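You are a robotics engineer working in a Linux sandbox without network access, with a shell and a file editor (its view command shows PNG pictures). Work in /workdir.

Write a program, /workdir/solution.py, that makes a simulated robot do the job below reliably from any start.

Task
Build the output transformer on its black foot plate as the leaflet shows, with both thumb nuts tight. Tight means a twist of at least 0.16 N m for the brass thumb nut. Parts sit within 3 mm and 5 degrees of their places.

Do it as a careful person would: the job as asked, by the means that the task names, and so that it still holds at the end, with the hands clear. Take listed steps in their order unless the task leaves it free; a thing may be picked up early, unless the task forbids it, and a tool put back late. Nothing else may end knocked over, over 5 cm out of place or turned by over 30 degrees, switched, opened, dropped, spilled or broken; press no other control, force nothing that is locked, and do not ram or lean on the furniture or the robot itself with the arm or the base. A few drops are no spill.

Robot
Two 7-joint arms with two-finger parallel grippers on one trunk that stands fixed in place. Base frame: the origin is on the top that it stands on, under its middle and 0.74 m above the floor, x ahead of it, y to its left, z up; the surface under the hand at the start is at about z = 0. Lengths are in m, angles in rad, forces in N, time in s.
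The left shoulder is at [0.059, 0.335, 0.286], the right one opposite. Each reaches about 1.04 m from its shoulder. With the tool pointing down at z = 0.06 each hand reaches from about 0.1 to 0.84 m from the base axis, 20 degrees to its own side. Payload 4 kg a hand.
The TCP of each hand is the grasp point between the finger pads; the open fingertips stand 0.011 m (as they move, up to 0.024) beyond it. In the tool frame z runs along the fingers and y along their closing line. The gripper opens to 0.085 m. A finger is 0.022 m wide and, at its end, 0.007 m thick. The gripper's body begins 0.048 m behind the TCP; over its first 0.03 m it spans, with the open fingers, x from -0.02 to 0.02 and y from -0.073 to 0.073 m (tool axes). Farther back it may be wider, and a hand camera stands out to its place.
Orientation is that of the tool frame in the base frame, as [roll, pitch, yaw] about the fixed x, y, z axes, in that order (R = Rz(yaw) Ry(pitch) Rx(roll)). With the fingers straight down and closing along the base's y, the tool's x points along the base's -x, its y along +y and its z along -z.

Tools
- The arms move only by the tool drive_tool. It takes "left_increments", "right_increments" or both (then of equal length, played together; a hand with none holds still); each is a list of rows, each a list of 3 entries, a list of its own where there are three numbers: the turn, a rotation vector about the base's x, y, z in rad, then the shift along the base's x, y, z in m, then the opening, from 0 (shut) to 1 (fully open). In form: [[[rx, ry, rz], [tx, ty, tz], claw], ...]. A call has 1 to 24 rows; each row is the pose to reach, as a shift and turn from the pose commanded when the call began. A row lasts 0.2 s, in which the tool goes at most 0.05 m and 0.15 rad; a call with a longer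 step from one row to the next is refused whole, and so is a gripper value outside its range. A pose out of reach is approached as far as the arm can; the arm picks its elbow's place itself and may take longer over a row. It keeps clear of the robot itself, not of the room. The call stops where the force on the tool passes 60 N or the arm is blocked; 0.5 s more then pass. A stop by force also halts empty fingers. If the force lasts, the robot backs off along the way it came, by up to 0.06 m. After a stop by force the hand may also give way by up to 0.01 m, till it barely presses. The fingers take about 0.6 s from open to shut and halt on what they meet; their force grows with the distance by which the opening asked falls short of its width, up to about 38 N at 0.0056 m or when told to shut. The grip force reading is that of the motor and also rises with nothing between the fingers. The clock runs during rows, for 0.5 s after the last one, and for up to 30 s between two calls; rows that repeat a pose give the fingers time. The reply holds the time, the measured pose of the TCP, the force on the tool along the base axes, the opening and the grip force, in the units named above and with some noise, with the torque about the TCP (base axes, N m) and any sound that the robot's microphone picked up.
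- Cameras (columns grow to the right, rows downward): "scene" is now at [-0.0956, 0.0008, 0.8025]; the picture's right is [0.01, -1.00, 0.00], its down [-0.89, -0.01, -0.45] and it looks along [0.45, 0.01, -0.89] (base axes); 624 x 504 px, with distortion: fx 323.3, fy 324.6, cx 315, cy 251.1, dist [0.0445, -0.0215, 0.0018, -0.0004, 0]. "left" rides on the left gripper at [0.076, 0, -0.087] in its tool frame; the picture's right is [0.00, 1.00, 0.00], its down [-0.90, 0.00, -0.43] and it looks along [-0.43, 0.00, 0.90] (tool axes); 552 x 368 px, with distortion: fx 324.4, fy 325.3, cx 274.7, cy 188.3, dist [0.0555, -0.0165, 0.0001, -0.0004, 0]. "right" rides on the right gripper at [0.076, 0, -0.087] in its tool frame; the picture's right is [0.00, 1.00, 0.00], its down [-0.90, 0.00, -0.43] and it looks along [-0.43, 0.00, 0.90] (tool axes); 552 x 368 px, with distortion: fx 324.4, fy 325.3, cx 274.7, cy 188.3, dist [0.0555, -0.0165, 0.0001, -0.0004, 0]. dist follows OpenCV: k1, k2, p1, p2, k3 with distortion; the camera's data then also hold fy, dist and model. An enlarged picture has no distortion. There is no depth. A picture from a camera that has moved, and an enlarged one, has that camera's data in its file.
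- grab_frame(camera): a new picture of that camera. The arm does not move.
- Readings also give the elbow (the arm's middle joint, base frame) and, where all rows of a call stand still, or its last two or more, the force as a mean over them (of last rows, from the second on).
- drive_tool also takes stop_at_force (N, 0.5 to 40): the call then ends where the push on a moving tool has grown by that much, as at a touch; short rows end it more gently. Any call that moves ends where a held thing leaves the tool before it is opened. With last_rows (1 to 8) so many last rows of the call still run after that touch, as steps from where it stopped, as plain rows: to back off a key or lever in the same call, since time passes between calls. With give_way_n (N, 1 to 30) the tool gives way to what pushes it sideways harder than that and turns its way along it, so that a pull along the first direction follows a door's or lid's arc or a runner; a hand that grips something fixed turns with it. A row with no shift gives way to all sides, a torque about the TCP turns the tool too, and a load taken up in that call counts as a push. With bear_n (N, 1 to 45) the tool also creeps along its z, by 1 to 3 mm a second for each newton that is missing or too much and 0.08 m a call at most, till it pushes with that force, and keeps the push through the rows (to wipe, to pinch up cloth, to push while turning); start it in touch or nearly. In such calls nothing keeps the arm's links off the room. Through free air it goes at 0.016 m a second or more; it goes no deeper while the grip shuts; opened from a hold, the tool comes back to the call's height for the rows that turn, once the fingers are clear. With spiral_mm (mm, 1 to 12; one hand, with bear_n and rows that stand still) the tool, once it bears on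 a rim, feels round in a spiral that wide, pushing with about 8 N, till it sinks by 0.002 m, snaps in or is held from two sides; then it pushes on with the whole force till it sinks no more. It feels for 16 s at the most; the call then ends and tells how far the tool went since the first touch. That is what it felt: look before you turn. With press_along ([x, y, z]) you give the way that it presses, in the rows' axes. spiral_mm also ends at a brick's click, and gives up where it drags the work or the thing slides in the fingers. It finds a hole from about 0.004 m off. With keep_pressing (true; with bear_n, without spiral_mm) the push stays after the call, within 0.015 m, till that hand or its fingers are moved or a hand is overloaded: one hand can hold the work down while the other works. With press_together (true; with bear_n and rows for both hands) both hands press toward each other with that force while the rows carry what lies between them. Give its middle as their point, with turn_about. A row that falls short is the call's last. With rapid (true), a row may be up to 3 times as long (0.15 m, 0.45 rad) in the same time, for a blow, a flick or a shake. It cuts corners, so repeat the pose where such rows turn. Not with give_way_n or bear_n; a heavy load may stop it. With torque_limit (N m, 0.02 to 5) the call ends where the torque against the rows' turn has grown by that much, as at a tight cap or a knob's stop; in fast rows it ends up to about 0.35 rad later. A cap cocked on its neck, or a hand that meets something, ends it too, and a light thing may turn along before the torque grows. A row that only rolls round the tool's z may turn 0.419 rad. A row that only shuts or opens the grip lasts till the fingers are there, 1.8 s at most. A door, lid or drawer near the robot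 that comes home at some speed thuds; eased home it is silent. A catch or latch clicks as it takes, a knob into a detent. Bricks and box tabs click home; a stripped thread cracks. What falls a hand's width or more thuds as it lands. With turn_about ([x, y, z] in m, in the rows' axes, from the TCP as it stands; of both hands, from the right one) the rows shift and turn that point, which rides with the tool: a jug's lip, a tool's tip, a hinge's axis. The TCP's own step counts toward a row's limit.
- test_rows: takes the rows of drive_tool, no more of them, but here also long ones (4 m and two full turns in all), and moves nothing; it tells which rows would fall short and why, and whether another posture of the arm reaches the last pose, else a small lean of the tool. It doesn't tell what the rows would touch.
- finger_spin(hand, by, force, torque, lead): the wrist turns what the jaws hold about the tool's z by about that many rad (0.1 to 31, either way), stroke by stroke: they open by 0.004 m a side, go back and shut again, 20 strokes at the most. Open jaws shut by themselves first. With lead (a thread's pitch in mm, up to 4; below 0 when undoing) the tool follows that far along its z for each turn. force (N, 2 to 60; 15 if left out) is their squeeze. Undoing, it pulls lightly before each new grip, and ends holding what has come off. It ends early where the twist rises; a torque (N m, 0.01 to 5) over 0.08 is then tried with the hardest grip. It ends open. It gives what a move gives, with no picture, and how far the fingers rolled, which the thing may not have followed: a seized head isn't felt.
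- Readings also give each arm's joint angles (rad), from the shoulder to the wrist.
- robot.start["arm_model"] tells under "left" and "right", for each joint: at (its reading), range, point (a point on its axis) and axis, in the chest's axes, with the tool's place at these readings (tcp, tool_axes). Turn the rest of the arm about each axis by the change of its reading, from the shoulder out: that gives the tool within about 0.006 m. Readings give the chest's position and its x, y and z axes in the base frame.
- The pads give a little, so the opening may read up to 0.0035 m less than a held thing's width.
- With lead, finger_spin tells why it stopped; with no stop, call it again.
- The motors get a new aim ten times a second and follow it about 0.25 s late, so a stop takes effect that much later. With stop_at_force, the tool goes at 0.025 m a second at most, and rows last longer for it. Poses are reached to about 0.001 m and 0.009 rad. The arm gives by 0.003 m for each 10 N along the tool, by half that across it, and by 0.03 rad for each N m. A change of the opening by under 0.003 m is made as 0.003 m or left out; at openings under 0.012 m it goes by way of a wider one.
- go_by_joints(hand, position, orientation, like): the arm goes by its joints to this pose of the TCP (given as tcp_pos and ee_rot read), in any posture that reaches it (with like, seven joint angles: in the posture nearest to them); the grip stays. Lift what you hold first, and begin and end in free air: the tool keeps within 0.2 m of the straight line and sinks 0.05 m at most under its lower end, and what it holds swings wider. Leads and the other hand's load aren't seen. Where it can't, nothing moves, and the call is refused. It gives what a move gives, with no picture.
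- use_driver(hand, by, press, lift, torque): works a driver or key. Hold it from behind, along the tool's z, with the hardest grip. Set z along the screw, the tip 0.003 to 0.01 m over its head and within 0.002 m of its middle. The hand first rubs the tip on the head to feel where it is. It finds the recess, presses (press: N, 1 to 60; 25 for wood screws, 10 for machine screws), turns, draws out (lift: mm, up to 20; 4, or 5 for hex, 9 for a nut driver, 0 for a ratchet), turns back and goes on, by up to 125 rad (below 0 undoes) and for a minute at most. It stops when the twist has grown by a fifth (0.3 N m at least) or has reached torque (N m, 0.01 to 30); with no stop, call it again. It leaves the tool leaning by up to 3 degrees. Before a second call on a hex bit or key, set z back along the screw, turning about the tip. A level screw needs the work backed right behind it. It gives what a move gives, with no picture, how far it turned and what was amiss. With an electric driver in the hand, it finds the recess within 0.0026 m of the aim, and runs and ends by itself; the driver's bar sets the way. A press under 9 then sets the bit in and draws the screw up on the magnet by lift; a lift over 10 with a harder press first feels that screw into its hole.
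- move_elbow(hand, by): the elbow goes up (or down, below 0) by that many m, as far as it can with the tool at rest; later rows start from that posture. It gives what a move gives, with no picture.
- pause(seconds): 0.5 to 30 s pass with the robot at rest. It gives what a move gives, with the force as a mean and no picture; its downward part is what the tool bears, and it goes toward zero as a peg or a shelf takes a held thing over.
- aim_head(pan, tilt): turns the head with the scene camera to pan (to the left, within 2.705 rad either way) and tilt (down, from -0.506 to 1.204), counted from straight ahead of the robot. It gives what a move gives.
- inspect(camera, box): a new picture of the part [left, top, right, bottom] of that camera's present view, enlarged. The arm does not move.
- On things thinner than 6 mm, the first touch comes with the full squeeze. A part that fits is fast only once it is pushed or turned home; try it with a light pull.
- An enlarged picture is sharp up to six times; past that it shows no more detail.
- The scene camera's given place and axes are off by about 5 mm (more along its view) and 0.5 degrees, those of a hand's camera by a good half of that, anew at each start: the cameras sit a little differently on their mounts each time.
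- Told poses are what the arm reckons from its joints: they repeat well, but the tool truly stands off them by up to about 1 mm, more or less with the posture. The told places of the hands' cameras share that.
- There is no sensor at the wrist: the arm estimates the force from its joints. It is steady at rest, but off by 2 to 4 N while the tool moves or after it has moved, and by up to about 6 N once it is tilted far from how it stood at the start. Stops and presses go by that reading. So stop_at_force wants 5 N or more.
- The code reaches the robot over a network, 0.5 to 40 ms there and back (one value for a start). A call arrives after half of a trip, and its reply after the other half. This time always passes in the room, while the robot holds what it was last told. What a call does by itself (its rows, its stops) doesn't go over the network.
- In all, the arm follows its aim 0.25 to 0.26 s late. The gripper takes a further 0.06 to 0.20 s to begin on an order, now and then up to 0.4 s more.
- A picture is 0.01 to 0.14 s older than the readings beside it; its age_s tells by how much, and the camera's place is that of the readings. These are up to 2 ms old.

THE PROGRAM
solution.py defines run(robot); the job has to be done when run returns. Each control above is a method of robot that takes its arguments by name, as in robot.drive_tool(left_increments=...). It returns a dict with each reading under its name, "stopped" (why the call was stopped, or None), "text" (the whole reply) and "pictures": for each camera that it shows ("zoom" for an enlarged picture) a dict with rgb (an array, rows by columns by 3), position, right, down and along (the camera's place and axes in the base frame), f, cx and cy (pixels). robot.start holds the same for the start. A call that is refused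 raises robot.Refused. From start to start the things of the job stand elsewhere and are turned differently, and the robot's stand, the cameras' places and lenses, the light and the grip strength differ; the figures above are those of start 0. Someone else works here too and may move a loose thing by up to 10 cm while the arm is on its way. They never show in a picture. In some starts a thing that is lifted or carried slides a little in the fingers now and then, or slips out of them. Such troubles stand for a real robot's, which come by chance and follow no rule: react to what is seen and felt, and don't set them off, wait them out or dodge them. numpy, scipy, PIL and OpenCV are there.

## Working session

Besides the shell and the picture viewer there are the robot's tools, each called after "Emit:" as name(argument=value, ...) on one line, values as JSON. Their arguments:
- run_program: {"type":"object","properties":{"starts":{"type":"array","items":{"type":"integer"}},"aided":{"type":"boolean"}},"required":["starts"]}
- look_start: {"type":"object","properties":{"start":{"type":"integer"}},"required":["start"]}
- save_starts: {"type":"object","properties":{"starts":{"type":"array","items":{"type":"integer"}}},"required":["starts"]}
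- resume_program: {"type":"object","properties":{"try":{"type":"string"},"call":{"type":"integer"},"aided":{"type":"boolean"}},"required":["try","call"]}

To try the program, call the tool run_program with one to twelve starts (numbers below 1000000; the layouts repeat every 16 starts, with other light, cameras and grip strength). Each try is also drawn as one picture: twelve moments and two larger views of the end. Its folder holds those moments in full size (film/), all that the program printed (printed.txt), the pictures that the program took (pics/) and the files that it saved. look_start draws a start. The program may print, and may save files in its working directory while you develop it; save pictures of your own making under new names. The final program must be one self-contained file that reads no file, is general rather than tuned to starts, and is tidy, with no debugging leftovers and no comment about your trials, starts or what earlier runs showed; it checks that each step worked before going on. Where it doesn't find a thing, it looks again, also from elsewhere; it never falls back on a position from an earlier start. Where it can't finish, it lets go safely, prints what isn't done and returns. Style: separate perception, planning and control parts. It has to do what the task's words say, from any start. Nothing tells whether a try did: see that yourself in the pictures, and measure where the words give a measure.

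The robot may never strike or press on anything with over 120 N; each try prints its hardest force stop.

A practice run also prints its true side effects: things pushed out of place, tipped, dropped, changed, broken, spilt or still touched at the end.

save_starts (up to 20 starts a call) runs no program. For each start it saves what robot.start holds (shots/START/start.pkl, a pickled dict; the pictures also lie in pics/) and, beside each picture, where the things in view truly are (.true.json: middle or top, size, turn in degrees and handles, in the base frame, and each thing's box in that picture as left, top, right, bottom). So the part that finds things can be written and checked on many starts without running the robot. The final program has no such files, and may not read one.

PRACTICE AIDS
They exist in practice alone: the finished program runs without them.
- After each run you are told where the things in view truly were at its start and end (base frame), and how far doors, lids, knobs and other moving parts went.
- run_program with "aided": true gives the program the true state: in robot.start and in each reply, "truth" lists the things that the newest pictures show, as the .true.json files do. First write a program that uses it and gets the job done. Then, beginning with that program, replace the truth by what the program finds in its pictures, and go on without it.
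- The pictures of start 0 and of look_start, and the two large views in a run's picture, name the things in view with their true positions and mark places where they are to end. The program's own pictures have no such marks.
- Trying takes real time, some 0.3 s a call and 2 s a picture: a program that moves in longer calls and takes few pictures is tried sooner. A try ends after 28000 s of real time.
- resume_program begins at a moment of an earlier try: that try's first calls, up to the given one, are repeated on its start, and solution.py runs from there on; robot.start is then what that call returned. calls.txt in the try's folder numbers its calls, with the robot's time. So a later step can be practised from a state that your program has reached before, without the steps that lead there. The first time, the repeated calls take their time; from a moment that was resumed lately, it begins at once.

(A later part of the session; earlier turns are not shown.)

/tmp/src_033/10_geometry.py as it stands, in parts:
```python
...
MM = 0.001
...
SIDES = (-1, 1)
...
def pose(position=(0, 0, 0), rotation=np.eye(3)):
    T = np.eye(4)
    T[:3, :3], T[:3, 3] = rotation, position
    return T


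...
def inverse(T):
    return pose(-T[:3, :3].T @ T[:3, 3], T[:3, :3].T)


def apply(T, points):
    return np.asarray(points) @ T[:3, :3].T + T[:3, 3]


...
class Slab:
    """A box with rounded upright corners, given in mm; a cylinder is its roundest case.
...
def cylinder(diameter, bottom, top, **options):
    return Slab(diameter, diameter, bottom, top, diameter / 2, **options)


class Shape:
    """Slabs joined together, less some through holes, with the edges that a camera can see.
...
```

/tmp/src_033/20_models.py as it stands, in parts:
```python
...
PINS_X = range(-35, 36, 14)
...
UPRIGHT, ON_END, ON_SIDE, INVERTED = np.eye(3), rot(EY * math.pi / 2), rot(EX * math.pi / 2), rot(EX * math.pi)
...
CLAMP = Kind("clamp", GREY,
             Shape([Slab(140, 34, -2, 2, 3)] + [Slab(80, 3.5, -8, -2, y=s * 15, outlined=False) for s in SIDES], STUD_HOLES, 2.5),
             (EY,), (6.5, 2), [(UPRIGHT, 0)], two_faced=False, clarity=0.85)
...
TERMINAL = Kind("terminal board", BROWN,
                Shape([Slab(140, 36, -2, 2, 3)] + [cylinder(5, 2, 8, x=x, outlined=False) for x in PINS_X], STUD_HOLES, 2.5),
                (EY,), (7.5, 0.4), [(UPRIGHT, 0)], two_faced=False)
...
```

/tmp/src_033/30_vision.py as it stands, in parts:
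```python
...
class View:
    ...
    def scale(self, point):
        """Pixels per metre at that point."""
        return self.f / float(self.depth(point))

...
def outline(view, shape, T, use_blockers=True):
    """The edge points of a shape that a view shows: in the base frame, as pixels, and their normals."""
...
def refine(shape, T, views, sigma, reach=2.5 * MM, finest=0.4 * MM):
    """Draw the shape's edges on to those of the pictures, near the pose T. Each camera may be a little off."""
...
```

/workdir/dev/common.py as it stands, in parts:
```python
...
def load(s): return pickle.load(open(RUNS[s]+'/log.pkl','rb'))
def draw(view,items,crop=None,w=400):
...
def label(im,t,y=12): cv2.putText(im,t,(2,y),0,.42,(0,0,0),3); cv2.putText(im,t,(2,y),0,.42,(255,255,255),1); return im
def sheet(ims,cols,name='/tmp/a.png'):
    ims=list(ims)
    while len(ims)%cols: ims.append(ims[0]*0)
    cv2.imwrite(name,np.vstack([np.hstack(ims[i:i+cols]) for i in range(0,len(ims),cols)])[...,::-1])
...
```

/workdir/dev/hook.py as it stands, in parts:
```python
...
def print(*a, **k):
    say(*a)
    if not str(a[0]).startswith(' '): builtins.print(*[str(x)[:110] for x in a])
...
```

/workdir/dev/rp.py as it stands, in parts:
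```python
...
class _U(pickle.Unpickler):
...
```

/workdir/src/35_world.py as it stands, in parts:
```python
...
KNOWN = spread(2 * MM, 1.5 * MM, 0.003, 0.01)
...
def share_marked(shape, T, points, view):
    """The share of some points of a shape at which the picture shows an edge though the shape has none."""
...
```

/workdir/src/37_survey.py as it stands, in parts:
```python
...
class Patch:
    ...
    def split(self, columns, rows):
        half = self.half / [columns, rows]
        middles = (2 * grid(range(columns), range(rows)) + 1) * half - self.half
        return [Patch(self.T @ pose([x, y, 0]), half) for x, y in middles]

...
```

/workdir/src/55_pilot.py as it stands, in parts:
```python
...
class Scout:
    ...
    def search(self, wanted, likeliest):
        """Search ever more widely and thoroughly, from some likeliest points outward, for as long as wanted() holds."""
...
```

```bash
cd /workdir && cat dev/rp.py dev/hook.py dev/drop.py dev/res.py dev/ed.py dev/fits.py; ls runs | tail -12; ls runs/034_start3 runs/034_start3/args | head -60; df -h /workdir | tail -1
```

```text
# helpers to load states / recorded fit arguments of a run offline
exec(open('/workdir/dev/common.py').read())
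import pickle,os
_CONST = {n: v for n, v in list(globals().items()) if isinstance(v, (Kind, Shape))}
class _U(pickle.Unpickler):
    run=None
    def persistent_load(self, k):
        if k[0]=='png': return cv2.imdecode(np.frombuffer(k[1],np.uint8),-1).astype(np.float32)
        if k[0]=='cache': return {}
        if k[0]=='ones': return np.ones(k[1],np.float32)
        return STEPS[k[1]] if k[0] == 'step' else None if k[0] == 'robot' else globals()[k[1]].shape if k[0] == 's' else globals()[k[1]]
def state(run,name):
    f=glob.glob(f'/workdir/runs/{run}*/{name}*.pkl')[0]; u=_U(open(f,'rb')); u.run=run; return u.load()
def args(run,n): return state(run,'args/%03d'%n)
def cpic(run,call):
    d=glob.glob(f'/workdir/runs/{run}*')[0]
    calls=[int(l.split()[0]) for l in open(d+'/calls.txt') if l[0].isdigit() and ('inspect' in l or 'grab' in l)]
    ns=sorted(int(os.path.basename(f).split('_')[0]) for f in glob.glob(d+'/pics/*.png')); ns=[n for n in ns if n]
    return pic(run,ns[calls.index(call)])
def names(w):
    n={id(w.table):'table',id(w.board):'board',id(w.mast):'mast',id(w.clutter):'clutter',id(w.foot):'foot'}
    return lambda t: n.get(id(t)) or (t.kind.name if hasattr(t,'kind') else 'base' if t in w.bases else 'leaflet' if t in w.leaflets else 'stand' if t in w.stands else 'wall')
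def hits(pl,tool,opening,part):
    nm=names(pl.world)
    return sorted({nm(t)+':'+l for t in pl.world.things(part) for l,s,r in (('f',fingers(opening),FINGER_ROOM),('p',PALM,PALM_ROOM)) if collide(s,tool,t.shape,t.T,r+t.margin)})
def why(b,part,goals,lean):
    pl=b.planner; kind=part.kind; c=collections.Counter()
    for cost,R,width in sorted(pl.orientations(part,goals,lean),key=lambda i:i[0]):
        out=[]
        for arm in pl.arms:
            mid=pose(part.T[:3,3]-R[:,2]*(fingertip(width)-kind.depths[0]),R); ready=backed_off(mid,READY)
            if pl.posture(arm,aloft(ready,FULL_OPENING),ready,mid) is None: out.append('reach' if arm.chain.solve(mid) is None else 'links'); continue
            g=list(itertools.islice(pl.grips(arm,part,R,width),1))
            if g: out.append('GRIP place=%s'%(any(pl.placings(arm,g[0][1],part,inverse(g[0][0].tool)@part.T,width,goals,lean,6))))
            else: out.append(hits(pl,shifted(mid,R[:,2]*(kind.depths[-1]-kind.depths[0])),width+5*MM,part)+['rdy']+hits(pl,ready,width,part))
        print('%.2f w%.0f z'%(cost,width*1e3),R[:,2],'x',R[:,0],out)


# ---- development hooks (not part of the final program)
import pickle, time, traceback, os
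np.set_printoptions(precision=2, suppress=True, linewidth=200)
DEV = dict(n=0, fits=[], t0=time.time(), link=None, truth={})
def _draw(view, shape, T, text):
    w = 480; s = w / view.rgb.shape[1]
    im = cv2.resize(np.clip(view.rgb, 0, 255).astype(np.uint8), None, fx=s, fy=s, interpolation=cv2.INTER_AREA)
    if T is not None:
        for u in outline(view, shape, T)[1]:
            cv2.circle(im, tuple(np.round(((u + .5) * s - .5) * 16).astype(int).tolist()), 10, (255, 0, 255), -1, cv2.LINE_AA, 4)
    cv2.putText(im, text, (2, 12), 0, .42, (0, 0, 0), 3); cv2.putText(im, text, (2, 12), 0, .42, (255, 255, 255), 1)
    os.makedirs('fits', exist_ok=True); cv2.imwrite('fits/%03d.jpg' % DEV['n'], im[..., ::-1]); DEV['n'] += 1
import builtins
def say(*a):
    with open('log.txt', 'a') as f: builtins.print('%6.1f' % DEV['link'].readings['t'], *a, file=f)
def print(*a, **k):
    say(*a)
    if not str(a[0]).startswith(' '): builtins.print(*[str(x)[:110] for x in a])
_depth = [0]
def _wrap_fit(name, get):
    f = globals()[name]
    def g(*a, **k):
        _depth[0] += 1; t = time.time()
        try: r = f(*a, **k)
        finally: _depth[0] -= 1
        if not _depth[0]:
            shape, T0, views = get(a)
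            n0 = DEV['n']; os.makedirs('args', exist_ok=True)
            with open('args/%03d.pkl' % n0, 'wb') as fh: _P(fh).dump((name, a, k, r))
            for v in views[:4]: _draw(v, shape, T0 if r is None else r.T, '%d %s q%.2f' % (DEV['n'], name, -1 if r is None else r.quality))
            if r is None: say('  ', name, '#%d' % n0, None)
            else: say('  ', name, '#%d' % n0, 'q%.2f' % r.quality + ('' if r.merit is None else ' m%.2f' % r.merit), 'at', r.T[:3, 3] * 1e3, 'moved', difference(r.T, T0) * 1e3, '%.1fs' % (time.time() - t))
        return r
    globals()[name] = g
_wrap_fit('refine', lambda a: (a[0], a[1], a[2]))
_wrap_fit('locate', lambda a: (a[0], a[1][len(a[1]) // 2], a[2]))
_wrap_fit('follow', lambda a: (a[0].shape, a[1], a[2][:1]))
_wrap_fit('find_known', lambda a: (a[0], a[1], a[2]))
_wrap_fit('find_near_seat', lambda a: (a[0].shape, a[1], a[2]))
_wrap_fit('find_on_stack', lambda a: (a[0].shape, a[2].foot.T, a[1]))
_pick = pick_out
def pick_out(sights, world, *a):
    _depth[0] += 1; t = time.time(); before = list(world.loose)
    try: _pick(sights, world, *a)
    finally: _depth[0] -= 1
    say('   pick_out', a[:2], len(sights), '%.1fs' % (time.time() - t), [(p.kind.name, (p.T[:3, 3] * 1e3).round().tolist(), round(math.degrees(math.acos(min(1, p.T[2, 2]))))) for p in world.loose if p not in before], 'missing', [k.name for k in world.missing()])
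_forget = forget_moved
def forget_moved(views, world):
    _depth[0] += 1; before = list(world.loose)
    try: _forget(views, world)
    finally: _depth[0] -= 1
    say('   forgot', [(p.kind.name, (p.T[:3, 3] * 1e3).round().tolist()) for p in before if p not in world.loose])
_wrap_fit('find_in_hand', lambda a: (a[0].shape, a[1], a[2]))
_call = Link.call
def _logged(self, name, **k):
    DEV['link'] = self; DEV['calls'] = DEV.get('calls', 0) + 1
    q0 = self.readings.get(str(k.get('hand')) + '_joint angles')
    try: r = _call(self, name, **k)
    except Setback:
        say('   REFUSED', name, q0, {a: np.array(b) for a, b in k.items()}); DEV['calls'] -= 1; raise
    if name == 'finger_spin': say('   SPIN', k['hand'][0], 'q3,7', np.array(q0)[[2, 6]], '->', np.array(r[k['hand'] + '_joint angles'])[[2, 6]], 'elbow', np.array(r[k['hand'] + '_elbow']), 'strokes', r['strokes'], r['fingers rolled'], np.array(r[k['hand'] + '_tcp_pos']) * 1e3, r['stopped'] or '')
    for t in r.get('truth', []): DEV['truth'][(t['name'], tuple(t['centre']))] = t
    if name in ('drive_tool', 'go_by_joints', 'finger_spin'):
        h = k.get('hand') or ('left' if 'left_increments' in k else 'right')
        opts = {a: b for a, b in k.items() if a in ('stop_at_force', 'bear_n', 'spiral_mm')}
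        if name != 'finger_spin' and r['stopped'] or opts or VERBOSE or (name == 'drive_tool' and abs(r[h + '_joint angles'][2]) > .7):
            say('     [%d]' % DEV['calls'], name, h[0], opts or '', np.array(r[h + '_tcp_pos']) * 1e3, 'F', r[h + '_ft_force'], 'w', r[h + '_grip_width'], np.array(r[h + '_joint angles']) if VERBOSE or abs(r[h + '_joint angles'][2]) > .25 else 'q3 %.2f' % r[h + '_joint angles'][2], r['stopped'] or '')
    return r
Link.call = _logged
_plan = Planner.plan
def _plan_logged(self, arms, part, goals, lean, shunned):
    t = time.time(); g = _plan(self, arms, part, goals, lean, shunned)
    say('   plan', part.kind.name, len(goals), None if g is None else (g.arm.side, 'cost %.2f' % g.cost, 'tilt %.0f' % math.degrees(tilt_of(g.tool)), 'yaw %.0f' % math.degrees(heading(g.tool)), 'open %.0f' % (g.opening * 1e3), (inverse(g.tool) @ part.T)[:3, 3] * 1e3), '%.1fs' % (time.time() - t))
    return g
Planner.plan = _plan_logged
_init = Setback.__init__
def _setback(self, *a):
    _init(self, *a); say('!! SETBACK', *a)
Setback.__init__ = _setback
VERBOSE = False
_CONST = {n: v for n, v in list(globals().items()) if isinstance(v, (Kind, Shape))}
View.__getstate__ = lambda self: {**self.__dict__, 'cache': {}}
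View.__copy__ = lambda self: (lambda v: (v.__dict__.update(self.__dict__), v)[1])(View.__new__(View))
class _P(pickle.Pickler):
    def persistent_id(self, o):
        if isinstance(o, Step): return ('step', STEPS.index(o))
        if isinstance(o, (Kind, Shape)):
            for n, v in _CONST.items():
                if v is o: return ('c', n)
                if isinstance(v, Kind) and v.shape is o: return ('s', n)
        if o is DEV['link'].robot: return ('robot', '')
        if isinstance(o, np.ndarray) and o.dtype == np.float32 and o.ndim == 3 and o.shape[2] == 3 and o.shape[0] > 300: return ('png', cv2.imencode('.png', np.clip(o + .5, 0, 255).astype(np.uint8))[1].tobytes())
        if isinstance(o, np.ndarray) and o.dtype == np.float32 and o.ndim == 2 and o.shape[0] > 300: return ('png', cv2.imencode('.png', o.astype(np.uint8))[1].tobytes())
        if isinstance(o, type) and globals().get(o.__name__) is o and o.__module__ == Kind.__module__: return ('t', o.__name__)
class _U(pickle.Unpickler):
    def persistent_load(self, k):
        if k[0] == 'png': return cv2.imdecode(np.frombuffer(k[1], np.uint8), -1).astype(np.float32)
        return STEPS[k[1]] if k[0] == 'step' else DEV['robot'] if k[0] == 'robot' else globals()[k[1]].shape if k[0] == 's' else globals()[k[1]]
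def save_state(b, tag):
    with open('state_%s_%d.pkl' % (tag, DEV['calls']), 'wb') as f: _P(f).dump(b)
def load_state(robot, path):
    DEV['robot'] = robot; b = _U(open(path, 'rb')).load(); b.world.__dict__.setdefault('lost_at', []); DEV['link'] = b.pilot.link; b.pilot.link.readings = robot.start; DEV['calls'] = int(path[:-4].split('_')[-1])
    return b

def _staged(name):
    f = getattr(Builder, name)
    def g(self, *a):
        tag = STEPS.index(a[0]) if a else 14
        say('STEP', tag, a[0].kind.name if a else name, DEV['calls']); save_state(self, tag)
        return f(self, *a)
    setattr(Builder, name, g)
_staged('advance'); _staged('fasten')
_run = run
RESUME = None
def run(robot):
    try:
        if RESUME and robot.start['t'] > 0:
            DEV['robot'] = robot
            b = load_state(robot, min(RESUME, key=lambda p: abs(_U(open(p, 'rb')).load().pilot.link.readings['t'] - robot.start['t'])))
            try: b.build()
            except Setback as e: print('gave up', e)
            b.stand_down()
        else: _run(robot)
    except Exception:
        say(traceback.format_exc()); print(traceback.format_exc().splitlines()[-1])
    print('sim %.0f s, real %.0f s' % (DEV['link'].readings['t'], time.time() - DEV['t0']))
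_build = Builder.build
def _build_logged(self):
    try: _build(self)
    except Setback: raise
    except Exception: say(traceback.format_exc()); raise
Builder.build = _build_logged

# ---- practice: let go of parts on purpose, to try the recovery
START = int(os.getcwd().rsplit('start', 1)[1].split('_')[0].split('/')[0])
# step index: (where, along the studs, across) in mm from the stack's middle or from where the part was taken
DROPS = {
    0: {1: ('stack', 10, 20), 2: ('stack', 25, -10), 8: ('here', 0, -45)},
    2: {2: ('stack', -50, 5), 7: ('stack', 5, 8), 11: ('here', 10, -40)},
    3: {1: ('here', -70, 0), 4: ('stack', 0, 0), 8: ('stack', 10, 15)},
    5: {0: ('stack', 20, 30), 9: ('stack', 30, 0), 11: ('stack', -15, -20)},
    9: {3: ('here', 0, 12), 6: ('stack', 15, 30), 12: ('stack', -20, 5)},
    11: {5: ('stack', -30, -5), 8: ('stack', -30, -40), 13: ('stack', 70, 15)},
    12: {7: ('stack', -20, -30), 10: ('stack', 0, 30), 11: ('here', 40, 10)},
    13: {3: ('here', 70, 30), 8: ('here', 30, 12), 12: ('here', 20, 20), 13: ('stack', 0, 40)},
}[START % 16]
_build_in = Builder.build_in
def _dropping(self, arm, step, feel):
    if STEPS.index(step) not in DROPS: return _build_in(self, arm, step, feel)
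    part = arm.load
    reference, seat = self.reference(step)
    placing = next(self.planner.placings(arm, arm.joints, part, part.T, arm.load_width, [reference.T @ seat], part.kind.lean), None)
    if placing is None: return False
    where, x, y = DROPS.pop(STEPS.index(step))
    tool = aloft(placing.T @ inverse(part.T), arm.opening, part) if where == 'stack' else arm.tool
    if where == 'stack': tool = shifted(tool, (self.world.foot.T - placing.T)[:3, 3] * [1, 1, 0])
    self.pilot.approach(arm, shifted(tool, self.world.foot.T[:3, :3] @ [x * MM, y * MM, 0]))
    arm.set_jaws(arm.load_width + 0.02); self.pilot.link.call('pause', seconds=1); arm.set_jaws(0)
    print('DROP', part.kind.name, where, x, y)
    raise Setback('dropped on purpose')
Builder.build_in = _dropping
RESUME=['/workdir/runs/023_start8/state_7_333.pkl','/workdir/runs/023_start1/state_7_315.pkl']
def sub(p,a,b,n=1):
    p='/workdir/src/'+p if '/' not in p else p
    s=open(p).read(); assert s.count(a)>=1,(p,a); open(p,'w').write(s.replace(a,b) if n==0 else s.replace(a,b,n))
def cut(p,a,b,new):
    "replace from the start of a up to (not including) b"
    p='/workdir/src/'+p if '/' not in p else p
    s=open(p).read(); i=s.index(a); j=s.index(b,i) if b else len(s); open(p,'w').write(s[:i]+new+s[j:])
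# fits.py RUN cols n1 n2 a-b ... -> /tmp/a.png
import sys,cv2,numpy as np,glob
run=sorted(glob.glob('/workdir/runs/'+sys.argv[1]+'*'))[0]; cols=int(sys.argv[2]); ns=[]
for a in sys.argv[3:]:
    ns+=list(range(int(a.split('-')[0]),int(a.split('-')[-1])+1))
ims=[cv2.imread(run+'/fits/%03d.jpg'%n) for n in ns]; ims=[cv2.resize(i,(480,320)) for i in ims if i is not None]
while len(ims)%cols: ims.append(ims[0]*0)
im=np.vstack([np.hstack(ims[i:i+cols]) for i in range(0,len(ims),cols)])
if im.shape[1]>1600: im=cv2.resize(im,None,fx=1600/im.shape[1],fy=1600/im.shape[1],interpolation=cv2.INTER_AREA)
cv2.imwrite('/tmp/a.png',im)
033_start22
033_start23
033_start26
033_start30
034_start0
034_start11
034_start12
034_start13
034_start2
034_start3
034_start5
034_start9
runs/034_start3:
args
calls.txt
film
film.png
fits
log.txt
pics
printed.txt
solution.py
state_0_56.pkl
state_1_108.pkl
state_1_91.pkl
state_2_155.pkl
state_3_190.pkl
state_4_225.pkl
state_4_242.pkl
state_5_261.pkl
state_6_296.pkl
state_6_317.pkl
state_7_352.pkl
state_8_387.pkl
state_8_403.pkl
state_8_450.pkl
state_8_484.pkl
state_8_518.pkl
state_8_552.pkl
state_8_586.pkl
state_8_620.pkl
state_8_654.pkl
state_8_688.pkl
state_8_722.pkl
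state_8_756.pkl

runs/034_start3/args:
000.pkl
001.pkl
002.pkl
003.pkl
004.pkl
005.pkl
006.pkl
007.pkl
008.pkl
009.pkl
010.pkl
011.pkl
012.pkl
013.pkl
014.pkl
015.pkl
016.pkl
017.pkl
018.pkl
019.pkl
020.pkl
021.pkl
022.pkl
023.pkl
024.pkl
/dev/vda        252G  9.9G   72G  13% /
```

```bash
cd /workdir && python - <<'E'
import subprocess,cv2,numpy as np
rows=[]
for run,ns in (('034_start3',['162-165']),('034_start11',['177-180']),('034_start5',['280-283']),('034_start12',['256-259'])):
    subprocess.run(['python','dev/fits.py',run,'4',*ns]); rows.append(cv2.imread('/tmp/a.png'))
cv2.imwrite('/tmp/a.png',np.vstack(rows))
E
grep -n -A40 "DROP clamp" runs/034_start3/log.txt | cut -c1-170 | grep -v "^.*\[[0-9]*\] drive" | head -48
```

```text
243: 576.0 DROP clamp stack 10 15
244- 576.0 !! SETBACK dropped on purpose
245- 576.0 Setback: dropped on purpose
246- 576.8 STEP 8 clamp 403
247- 579.5    refine #158 q0.96 at [360.71 194.17  -0.17] moved [ 0.   -0.02 -0.03  0.07 -0.09  0.03] 0.4s
248- 579.5    forgot []
249- 579.5    pick_out (0, 0.88) 9 9.1s [('clamp', [370.0, 177.0, 19.0], 6)] missing []
250- 579.5    pick_out (1, 0.82) 9 0.4s [] missing []
251- 579.5    plan clamp 1 None 7.4s
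252- 579.5    plan clamp 16 ('left', 'cost 6.65', 'tilt 45', 'yaw 91', 'open 44', array([-8.  ,  0.  , 19.77])) 12.5s
253- 597.9    follow #162 q0.77 m0.91 at [372.52 177.26  14.65] moved [ 2.3   0.51 -4.3   7.42 51.04 21.52] 4.6s
254- 597.9    plan clamp 1 None 0.8s
255- 597.9    plan clamp 16 None 1.7s
256- 597.9    plan clamp 16 None 1.6s
257- 597.9    plan clamp 1 None 0.8s
258- 597.9    plan clamp 16 None 1.9s
259- 597.9    plan clamp 16 None 2.2s
260- 606.8    follow #163 q0.88 m1.04 at [373.63 177.74  17.75] moved [  1.12   0.49   3.1  -49.55 -75.55   2.27] 1.2s
261- 608.5    follow #164 q0.62 m0.59 at [371.97 177.69  14.59] moved [ -1.66  -0.05  -3.16 -25.55 297.35 -28.86] 8.9s
262- 608.5    follow #165 q0.69 m0.73 at [372.88 177.36  14.11] moved [  0.91  -0.33  -0.48  57.5  -70.85   8.79] 1.2s
263- 608.5    plan clamp 1 None 1.3s
264- 608.5    plan clamp 16 None 3.2s
265- 608.5    plan clamp 16 None 1.8s
266- 608.5    plan clamp 1 ('right', 'cost 0.10', 'tilt 0', 'yaw 98', 'open 46', array([ 0.  ,  0.  , 16.77])) 0.5s
269- 649.1    follow #166 q0.49 m0.58 at [374.26  51.04  17.  ] moved [  1.46   3.67  -0.     0.05   0.58 -27.11] 8.7s
270- 653.2    follow #167 q0.73 m0.82 at [374.69  51.18  12.03] moved [  1.9    3.81  -4.97  16.47 -50.03 -21.74] 12.5s
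271- 657.6    follow #168 q0.91 m1.07 at [373.84  51.49  17.  ] moved [ -0.86   0.31   4.97 -14.54  49.76  -2.88] 0.9s
272- 657.6    follow #169 q0.71 m0.84 at [374.1   51.23  17.  ] moved [ 0.26 -0.26 -0.   -0.74 -0.08 -0.56] 1.7s
273- 659.9    follow #170 q0.66 m0.77 at [374.34  51.16  17.  ] moved [ 0.5  -0.33 -0.   -0.86  0.5  -4.17] 11.1s
274- 659.9    follow #171 q0.76 m0.90 at [374.05  51.3   17.  ] moved [-0.28  0.14  0.   -0.05 -0.57  2.02] 1.4s
275- 659.9    plan clamp 1 ('right', 'cost 0.37', 'tilt 0', 'yaw 97', 'open 46', array([-4.  ,  0.  , 16.77])) 1.6s
276- 674.5    follow #172 q0.42 m0.50 at [374.09  52.49  17.  ] moved [ 0.03  1.19  0.   -0.02  0.93  0.21] 3.4s
277- 674.5    plan clamp 1 ('right', 'cost 0.24', 'tilt 0', 'yaw 97', 'open 46', array([-4.  ,  0.  , 16.77])) 0.5s
278- 679.6    follow #173 q0.53 m0.63 at [373.39  51.25  17.  ] moved [-0.67 -0.05  0.   -0.47  1.4  -0.99] 7.0s
279- 679.6 !! SETBACK the clamp isn't where it was seen
280- 679.6 Setback: the clamp isn't where it was seen
281- 683.2 STEP 8 clamp 450
282- 686.1    refine #174 q0.96 at [360.7  194.18  -0.1 ] moved [-0.   -0.01  0.04 -0.02 -0.01 -0.07] 0.4s
283- 686.1    forgot []
```

View /tmp/a.png

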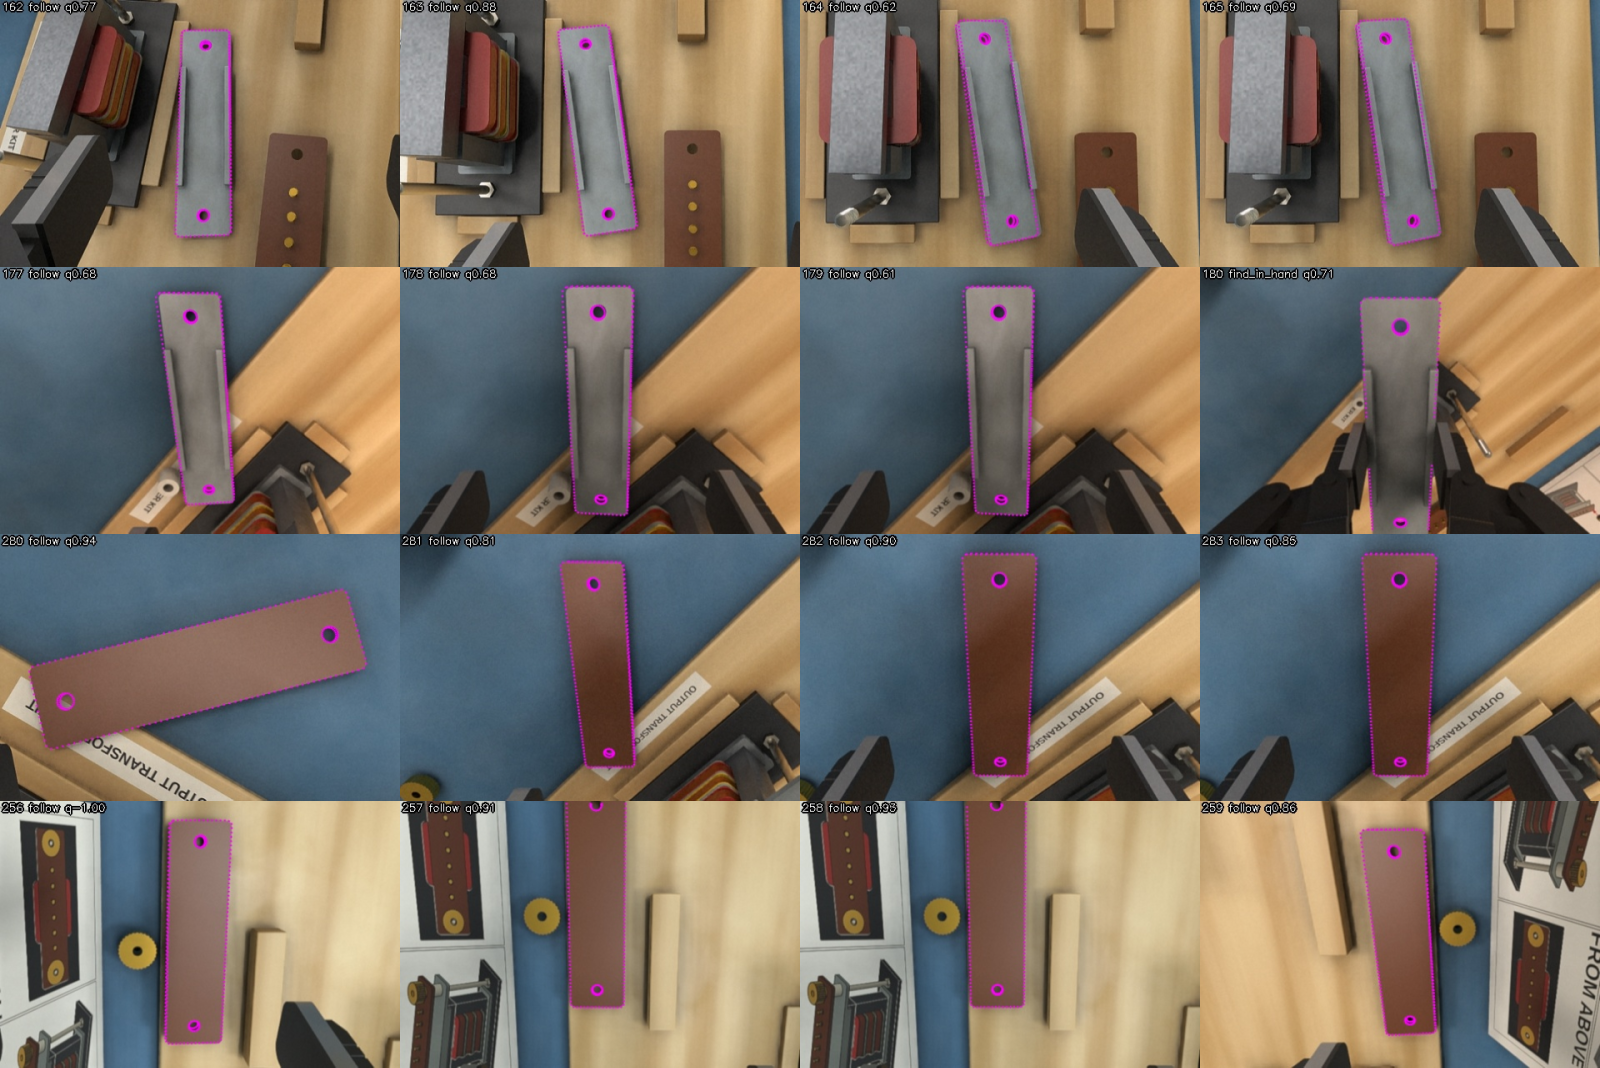

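```bash
cd /workdir && cat dev/common.py | head -30; cat > /tmp/t2.py <<'E'
exec(open('/workdir/dev/rp.py').read())
import re
MARKS={'clamp':Shape([Slab(80, 3.5, -8, -2, y=s * 15, rims=(-1,)) for s in SIDES],step=1.5),'terminal board':Shape([cylinder(5, 2, 8, x=x, rims=(1,)) for x in PINS_X],step=1.5)}
out=[]
for d in sorted(glob.glob('/workdir/runs/03[1-4]_*')):
    run=os.path.basename(d); step=-1
    for l in open(d+'/log.txt'):
        m=re.search(r'STEP (\d+)',l)
        if m: step=int(m[1])
        m=re.search(r'(follow|find_in_hand|find_known) #(\d+) q',l)
        if m and step in (8,11):
            u=_U(open(d+'/args/%03d.pkl'%int(m[2]),'rb')); name,a,k,r=u.load()
            kind=a[0] if isinstance(a[0],Kind) else {id(CLAMP.shape):CLAMP,id(TERMINAL.shape):TERMINAL}.get(id(a[0]))
            if kind not in (CLAMP,TERMINAL): continue
            v=a[2][0]; v.cache={}
            out.append((run,int(m[2]),name,kind.name,r.T,v,r.quality))
import pickle
print(len(out))
res=[]
for run,n,name,kn,T,v,q in out:
    kind=CLAMP if kn=='clamp' else TERMINAL; M=MARKS[kn]
    F=T if apply(inverse(T),v.eye)[2]*M.high[2]>0 else T@pose(rotation=INVERTED)
    pts=outline(v,M,F)[0]
    s=share_marked(kind.shape,F,pts,v)
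    f=refine(M,F,[v],KNOWN*0.3,1.0*MM,0.6*MM)
    res.append((kn,run,n,name,round(q,2),round(s,2),round(f.quality,2),len(pts),round(v.scale(T[:3,3])/1e3,1)))
inv=lambda r:(r[0]=='clamp' and (r[1]=='034_start3' and r[2]>=162 or r[1]=='034_start11' and r[2]>=170)) or (r[0]!='clamp' and (r[1]=='034_start5' and r[2]>=276 or r[1]=='034_start12' and r[2]>=255))
for kn in MARKS:
    for i in (0,1):
        for name in ('follow','find_in_hand','find_known'):
            rr=[r for r in res if r[0]==kn and inv(r)==i and r[3]==name]
            if rr:
                A=np.array([r[5:7] for r in rr]); print(kn,'inv' if i else 'up',name,len(rr),'marked',np.percentile(A[:,0],[0,5,50,95,100]),'refine',np.percentile(A[:,1],[0,5,50,95,100]))
pickle.dump(res,open('/tmp/res.pkl','wb'))
E
python /tmp/t2.py
```

```text
import glob,pickle,time,sys
for f in sorted(glob.glob('/workdir/src/*.py')): exec(compile(open(f).read(),f,'exec'))
np.set_printoptions(precision=2,suppress=True,linewidth=190)
RUNS={s:f'/workdir/runs/{"007" if s in(4,8) else "008"}_start{s}' for s in(0,1,3,4,6,7,8,10,11,14)}
def load(s): return pickle.load(open(RUNS[s]+'/log.pkl','rb'))
def draw(view,items,crop=None,w=400):
    im=np.clip(view.rgb,0,255).astype(np.uint8); allp=[]
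    pts=[(outline(view,sh,T)[1],c) for sh,T,c in items]
    x0=y0=0; s=w/im.shape[1]
    if crop and pts and len(pts[0][0]):
        p=pts[0][0]; c=(p.min(0)+p.max(0))/2; r=max((p.max(0)-p.min(0)).max()*crop/2,20); x0,y0=c[0]-r,c[1]-r*.75; s=w/2/r
    im=cv2.warpAffine(im,np.array([[s,0,-x0*s],[0,s,-y0*s]]),(w,int(w*.75)),flags=cv2.INTER_CUBIC)
    for p,c in pts:
        for u in p: cv2.circle(im,tuple(np.round((u-[x0,y0])*s*16).astype(int).tolist()),10,c,-1,cv2.LINE_AA,4)
    return im
def label(im,t,y=12): cv2.putText(im,t,(2,y),0,.42,(0,0,0),3); cv2.putText(im,t,(2,y),0,.42,(255,255,255),1); return im
def sheet(ims,cols,name='/tmp/a.png'):
    ims=list(ims)
    while len(ims)%cols: ims.append(ims[0]*0)
    cv2.imwrite(name,np.vstack([np.hstack(ims[i:i+cols]) for i in range(0,len(ims),cols)])[...,::-1])
MAG=(255,0,255);GRN=(0,255,0)
NAMES = {'brass thumb nut': NUT, 'brown terminal board': TERMINAL, 'ceramic spacer': SPACER, 'core bar': BAR, 'insulating washer': WASHER,
         'red coil': RED_COIL, 'yellow coil': YELLOW_COIL, 'steel clamp': CLAMP, 'three-legged core': CORE}
def true_parts(d):
    out=[]
    for t in d['truth']:
        if t['name'] in NAMES:
            k=NAMES[t['name']]; p=np.array(t['centre'])+EZ*{CLAMP:0.003,TERMINAL:-0.003}.get(k,0)
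            if not any(k is o[0] and norm(p-o[1][:3,3])<0.004 for o in out): out.append((k,pose(p,rot(EZ*math.radians(t['yaw']))),t.get('tilt',0)))
    return out
642
clamp up follow 112 marked [0.   0.   0.33 0.44 0.46] refine [0.02 0.1  0.46 0.5  0.54]
clamp up find_in_hand 134 marked [0.04 0.07 0.14 0.24 0.27] refine [0.2  0.24 0.33 0.4  0.48]
clamp up find_known 26 marked [0. 0. 0. 0. 0.] refine [0.   0.   0.   0.24 0.29]
clamp inv follow 73 marked [0.02 0.05 0.36 0.84 0.92] refine [0.31 0.4  0.58 0.97 0.99]
clamp inv find_in_hand 9 marked [0.41 0.43 0.51 0.61 0.64] refine [0.67 0.67 0.72 0.79 0.83]
clamp inv find_known 1 marked [0.43 0.43 0.43 0.43 0.43] refine [0.86 0.86 0.86 0.86 0.86]
terminal board up follow 95 marked [0.01 0.08 0.47 0.95 0.99] refine [0.46 0.49 0.56 0.75 0.86]
terminal board up find_in_hand 128 marked [0.3  0.52 0.67 0.79 0.83] refine [0.45 0.48 0.53 0.58 0.64]
terminal board up find_known 25 marked [0. 0. 0. 0. 0.] refine [0. 0. 0. 0. 0.]
terminal board inv follow 27 marked [0. 0. 0. 0. 0.] refine [0.   0.   0.   0.11 0.14]
terminal board inv find_in_hand 10 marked [0. 0. 0. 0. 0.] refine [0.   0.   0.03 0.11 0.11]
terminal board inv find_known 2 marked [0. 0. 0. 0. 0.] refine [0. 0. 0. 0. 0.]
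```

```bash
cd /workdir && cat > /tmp/t3.py <<'E'
exec(open('/tmp/t2.py').read().split('res=[]')[0])
class PP(pickle.Pickler):
    def persistent_id(self,o):
        if isinstance(o, np.ndarray) and o.dtype == np.float32 and o.ndim == 3 and o.shape[2] == 3 and o.shape[0] > 300: return ('png', cv2.imencode('.png', np.clip(o + .5, 0, 255).astype(np.uint8))[1].tobytes())
ims=[]
sel=[o for o in out if o[3]!='clamp' and o[2]=='find_in_hand'][::25][:4]+[o for o in out if o[3]!='clamp' and o[2]=='follow'][::20][:4]
for run,n,name,kn,T,v,q in sel:
    ims.append(label(draw(v,[(MARKS[kn],T,MAG)],1.1),'%s %d'%(run,n)))
sheet(ims,4)
sel=[o for o in out if o[3]!='clamp' and o[2] in('follow','find_in_hand') and o[0]<'034'][::9]
for d,top,pitch in ((5,8,14),(4.5,8,14),(5.5,8,14),(6,8,14),(5,7,14),(5,9,14),(5,8,14.2),(5,8,13.8)):
    M=Shape([cylinder(d, 2, top, x=x*pitch/14, rims=(1,)) for x in PINS_X],step=1.5)
    print(d,top,pitch,np.percentile([refine(M,T,[v],KNOWN*.3,1*MM,.6*MM).quality for run,n,name,kn,T,v,q in sel],[0,50,100]))
E
python /tmp/t3.py
```

```text
642
5 8 14 [0.45 0.52 0.58]
4.5 8 14 [0.74 0.79 0.86]
5.5 8 14 [0.29 0.33 0.42]
6 8 14 [0.23 0.28 0.34]
5 7 14 [0.48 0.57 0.68]
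5 9 14 [0.41 0.49 0.58]
5 8 14.2 [0.45 0.56 0.66]
5 8 13.8 [0.45 0.49 0.58]
```

View /tmp/a.png

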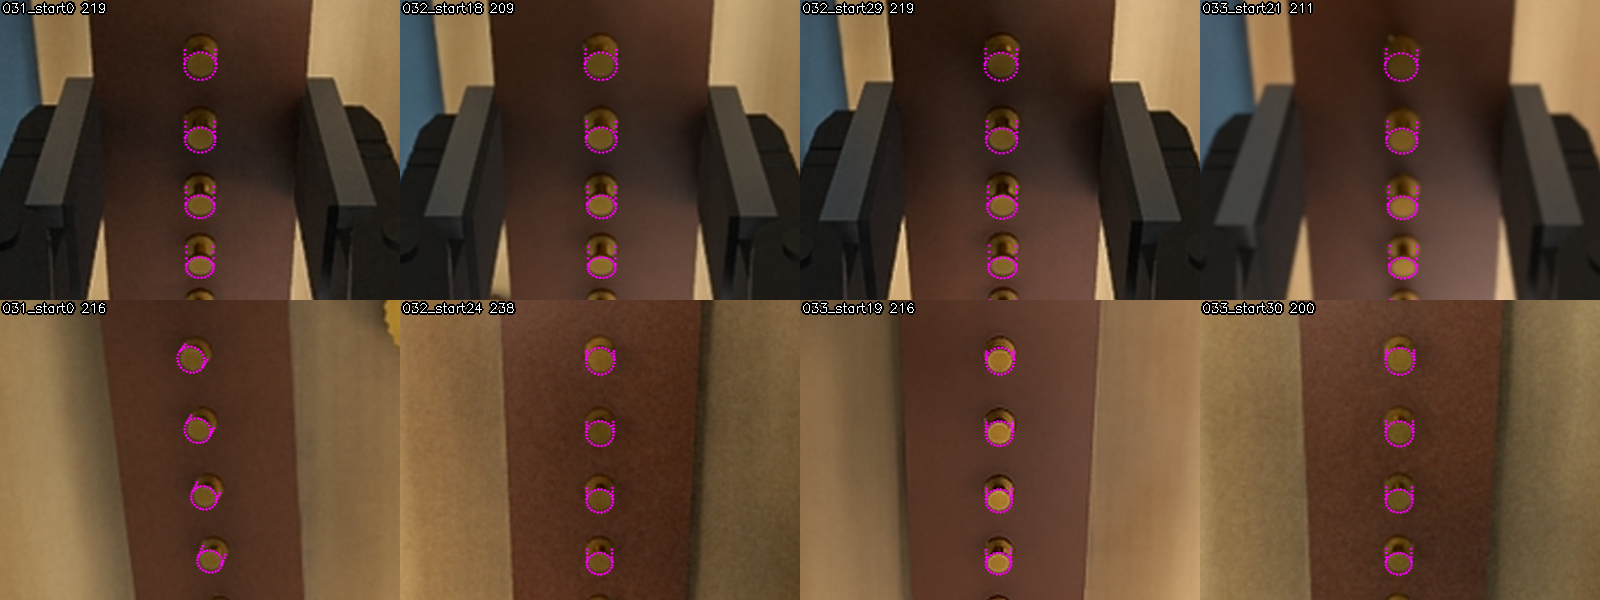

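```bash
cd /workdir && cat > /tmp/t3.py <<'E'
exec(open('/tmp/t2.py').read().split('res=[]')[0])
sel=[o for o in out if o[3]!='clamp' and o[2] in('follow','find_in_hand') and o[0]<'034'][::9]
for d in (4.0,4.2,4.4):
    M=Shape([cylinder(d, 7.6, 8, x=x, rims=(1,)) for x in PINS_X],step=1.5)
    print(d,np.percentile([refine(M,T,[v],KNOWN*.3,1*MM,.6*MM).quality for run,n,name,kn,T,v,q in sel],[0,50,100]))
MARKS={'clamp':Shape([Slab(80, 33.5, -8, -2, outlined=False)], [Slab(90, 26.5, -8, -2, rims=(-1,))]),'terminal board':Shape([cylinder(4.2, 7.6, 8, x=x, rims=(1,)) for x in PINS_X],step=1.5)}
inv=lambda r:(r[0]=='clamp' and (r[1]=='034_start3' and r[2]>=162 or r[1]=='034_start11' and r[2]>=170)) or (r[0]!='clamp' and (r[1]=='034_start5' and r[2]>=276 or r[1]=='034_start12' and r[2]>=255))
res=[]
for run,n,name,kn,T,v,q in out:
    if name=='find_known': continue
    kind=CLAMP if kn=='clamp' else TERMINAL; M=MARKS[kn]
    F=T if apply(inverse(T),v.eye)[2]*M.high[2]>0 else T@pose(rotation=INVERTED)
    res.append((kn,run,n,name,round(q,2),*[round(refine(M,F,[v],KNOWN,r*MM,f*MM).quality,2) for r,f in ((1.5,.4),(2.5,.4),(2.5,.7))],len(outline(v,M,F)[0])))
for kn in MARKS:
    for i in (0,1):
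        for name in ('follow','find_in_hand'):
            rr=[r for r in res if r[0]==kn and inv(r)==i and r[3]==name]
            if rr:
                A=np.array([r[5:] for r in rr]); print(kn,'inv' if i else 'up',name,len(rr),*np.percentile(A,[0,5,50,95,100],axis=0).T)
print([r[1:] for r in res if r[0]=='clamp' and inv(r) and r[6]<.75][:12])
print([r[1:] for r in res if r[0]=='clamp' and not inv(r) and r[6]>.5][:12])
E
python /tmp/t3.py
```

```text
642
4.0 [0.88 0.96 1.  ]
4.2 [0.89 0.96 1.  ]
4.4 [0.9  0.96 0.99]
clamp up follow 112 [0.   0.01 0.06 0.16 0.51] [0.   0.02 0.5  0.54 0.61] [0.   0.02 0.5  0.55 0.57] [82. 82. 82. 82. 82.]
clamp up find_in_hand 134 [0.02 0.05 0.12 0.2  0.23] [0.07 0.13 0.42 0.89 0.95] [0.13 0.18 0.51 0.94 0.97] [82. 82. 82. 82. 82.]
clamp inv follow 73 [0.33 0.51 0.96 0.99 1.  ] [0.29 0.61 0.96 0.99 1.  ] [0.38 0.76 0.98 0.99 1.  ] [82. 82. 82. 82. 82.]
clamp inv find_in_hand 9 [0.68 0.69 0.74 0.79 0.79] [0.67 0.68 0.74 0.8  0.8 ] [0.79 0.81 0.84 0.87 0.89] [82. 82. 82. 82. 82.]
terminal board up follow 95 [0.61 0.76 0.96 0.99 0.99] [0.62 0.76 0.96 0.99 0.99] [0.65 0.79 0.96 0.99 1.  ] [146. 146. 156. 156. 156.]
terminal board up find_in_hand 128 [0.88 0.9  0.96 1.   1.  ] [0.88 0.9  0.96 1.   1.  ] [0.89 0.91 0.96 1.   1.  ] [156. 156. 156. 156. 156.]
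terminal board inv follow 27 [0.   0.   0.   0.13 0.14] [0.   0.   0.   0.14 0.14] [0.   0.   0.   0.14 0.15] [144.  144.6 150.  156.  156. ]
terminal board inv find_in_hand 10 [0.   0.   0.04 0.15 0.18] [0.   0.   0.03 0.15 0.18] [0.   0.   0.05 0.16 0.2 ] [156. 156. 156. 156. 156.]
[('034_start11', 186, 'find_in_hand', 0.68, 0.74, 0.74, 0.84, 82), ('034_start11', 187, 'find_in_hand', 0.63, 0.76, 0.74, 0.89, 82), ('034_start11', 188, 'find_in_hand', 0.56, 0.68, 0.67, 0.85, 82), ('034_start11', 193, 'find_in_hand', 0.68, 0.73, 0.74, 0.84, 82), ('034_start11', 194, 'find_in_hand', 0.66, 0.73, 0.73, 0.83, 82), ('034_start11', 195, 'find_in_hand', 0.59, 0.7, 0.7, 0.79, 82), ('034_start3', 165, 'follow', 0.69, 0.61, 0.6, 0.77, 82), ('034_start3', 183, 'follow', 0.46, 0.74, 0.62, 0.84, 82), ('034_start3', 188, 'follow', 0.66, 0.72, 0.71, 0.74, 82), ('034_start3', 208, 'follow', 0.48, 0.33, 0.33, 0.38, 82), ('034_start3', 233, 'follow', 0.51, 0.95, 0.7, 0.78, 82), ('034_start3', 248, 'follow', 0.47, 0.34, 0.29, 0.4, 82)]
[('031_start0', 173, 'follow', 0.95, 0.0, 0.51, 0.51, 82), ('031_start0', 174, 'follow', 0.87, 0.0, 0.51, 0.51, 82), ('031_start0', 181, 'find_in_hand', 0.8, 0.09, 0.87, 0.89, 82), ('031_start0', 182, 'find_in_hand', 0.79, 0.1, 0.87, 0.89, 82), ('031_start3', 153, 'follow', 0.85, 0.1, 0.51, 0.52, 82), ('031_start5', 149, 'follow', 0.82, 0.1, 0.54, 0.56, 82), ('031_start5', 151, 'follow', 0.84, 0.11, 0.56, 0.55, 82), ('031_start5', 159, 'find_in_hand', 0.93, 0.13, 0.53, 0.57, 82), ('031_start5', 161, 'find_in_hand', 0.91, 0.18, 0.55, 0.58, 82), ('031_start5', 162, 'find_in_hand', 0.9, 0.11, 0.88, 0.91, 82), ('031_start6', 181, 'follow', 0.78, 0.21, 0.54, 0.55, 82), ('031_start6', 190, 'find_in_hand', 0.86, 0.15, 0.51, 0.56, 82)]
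```

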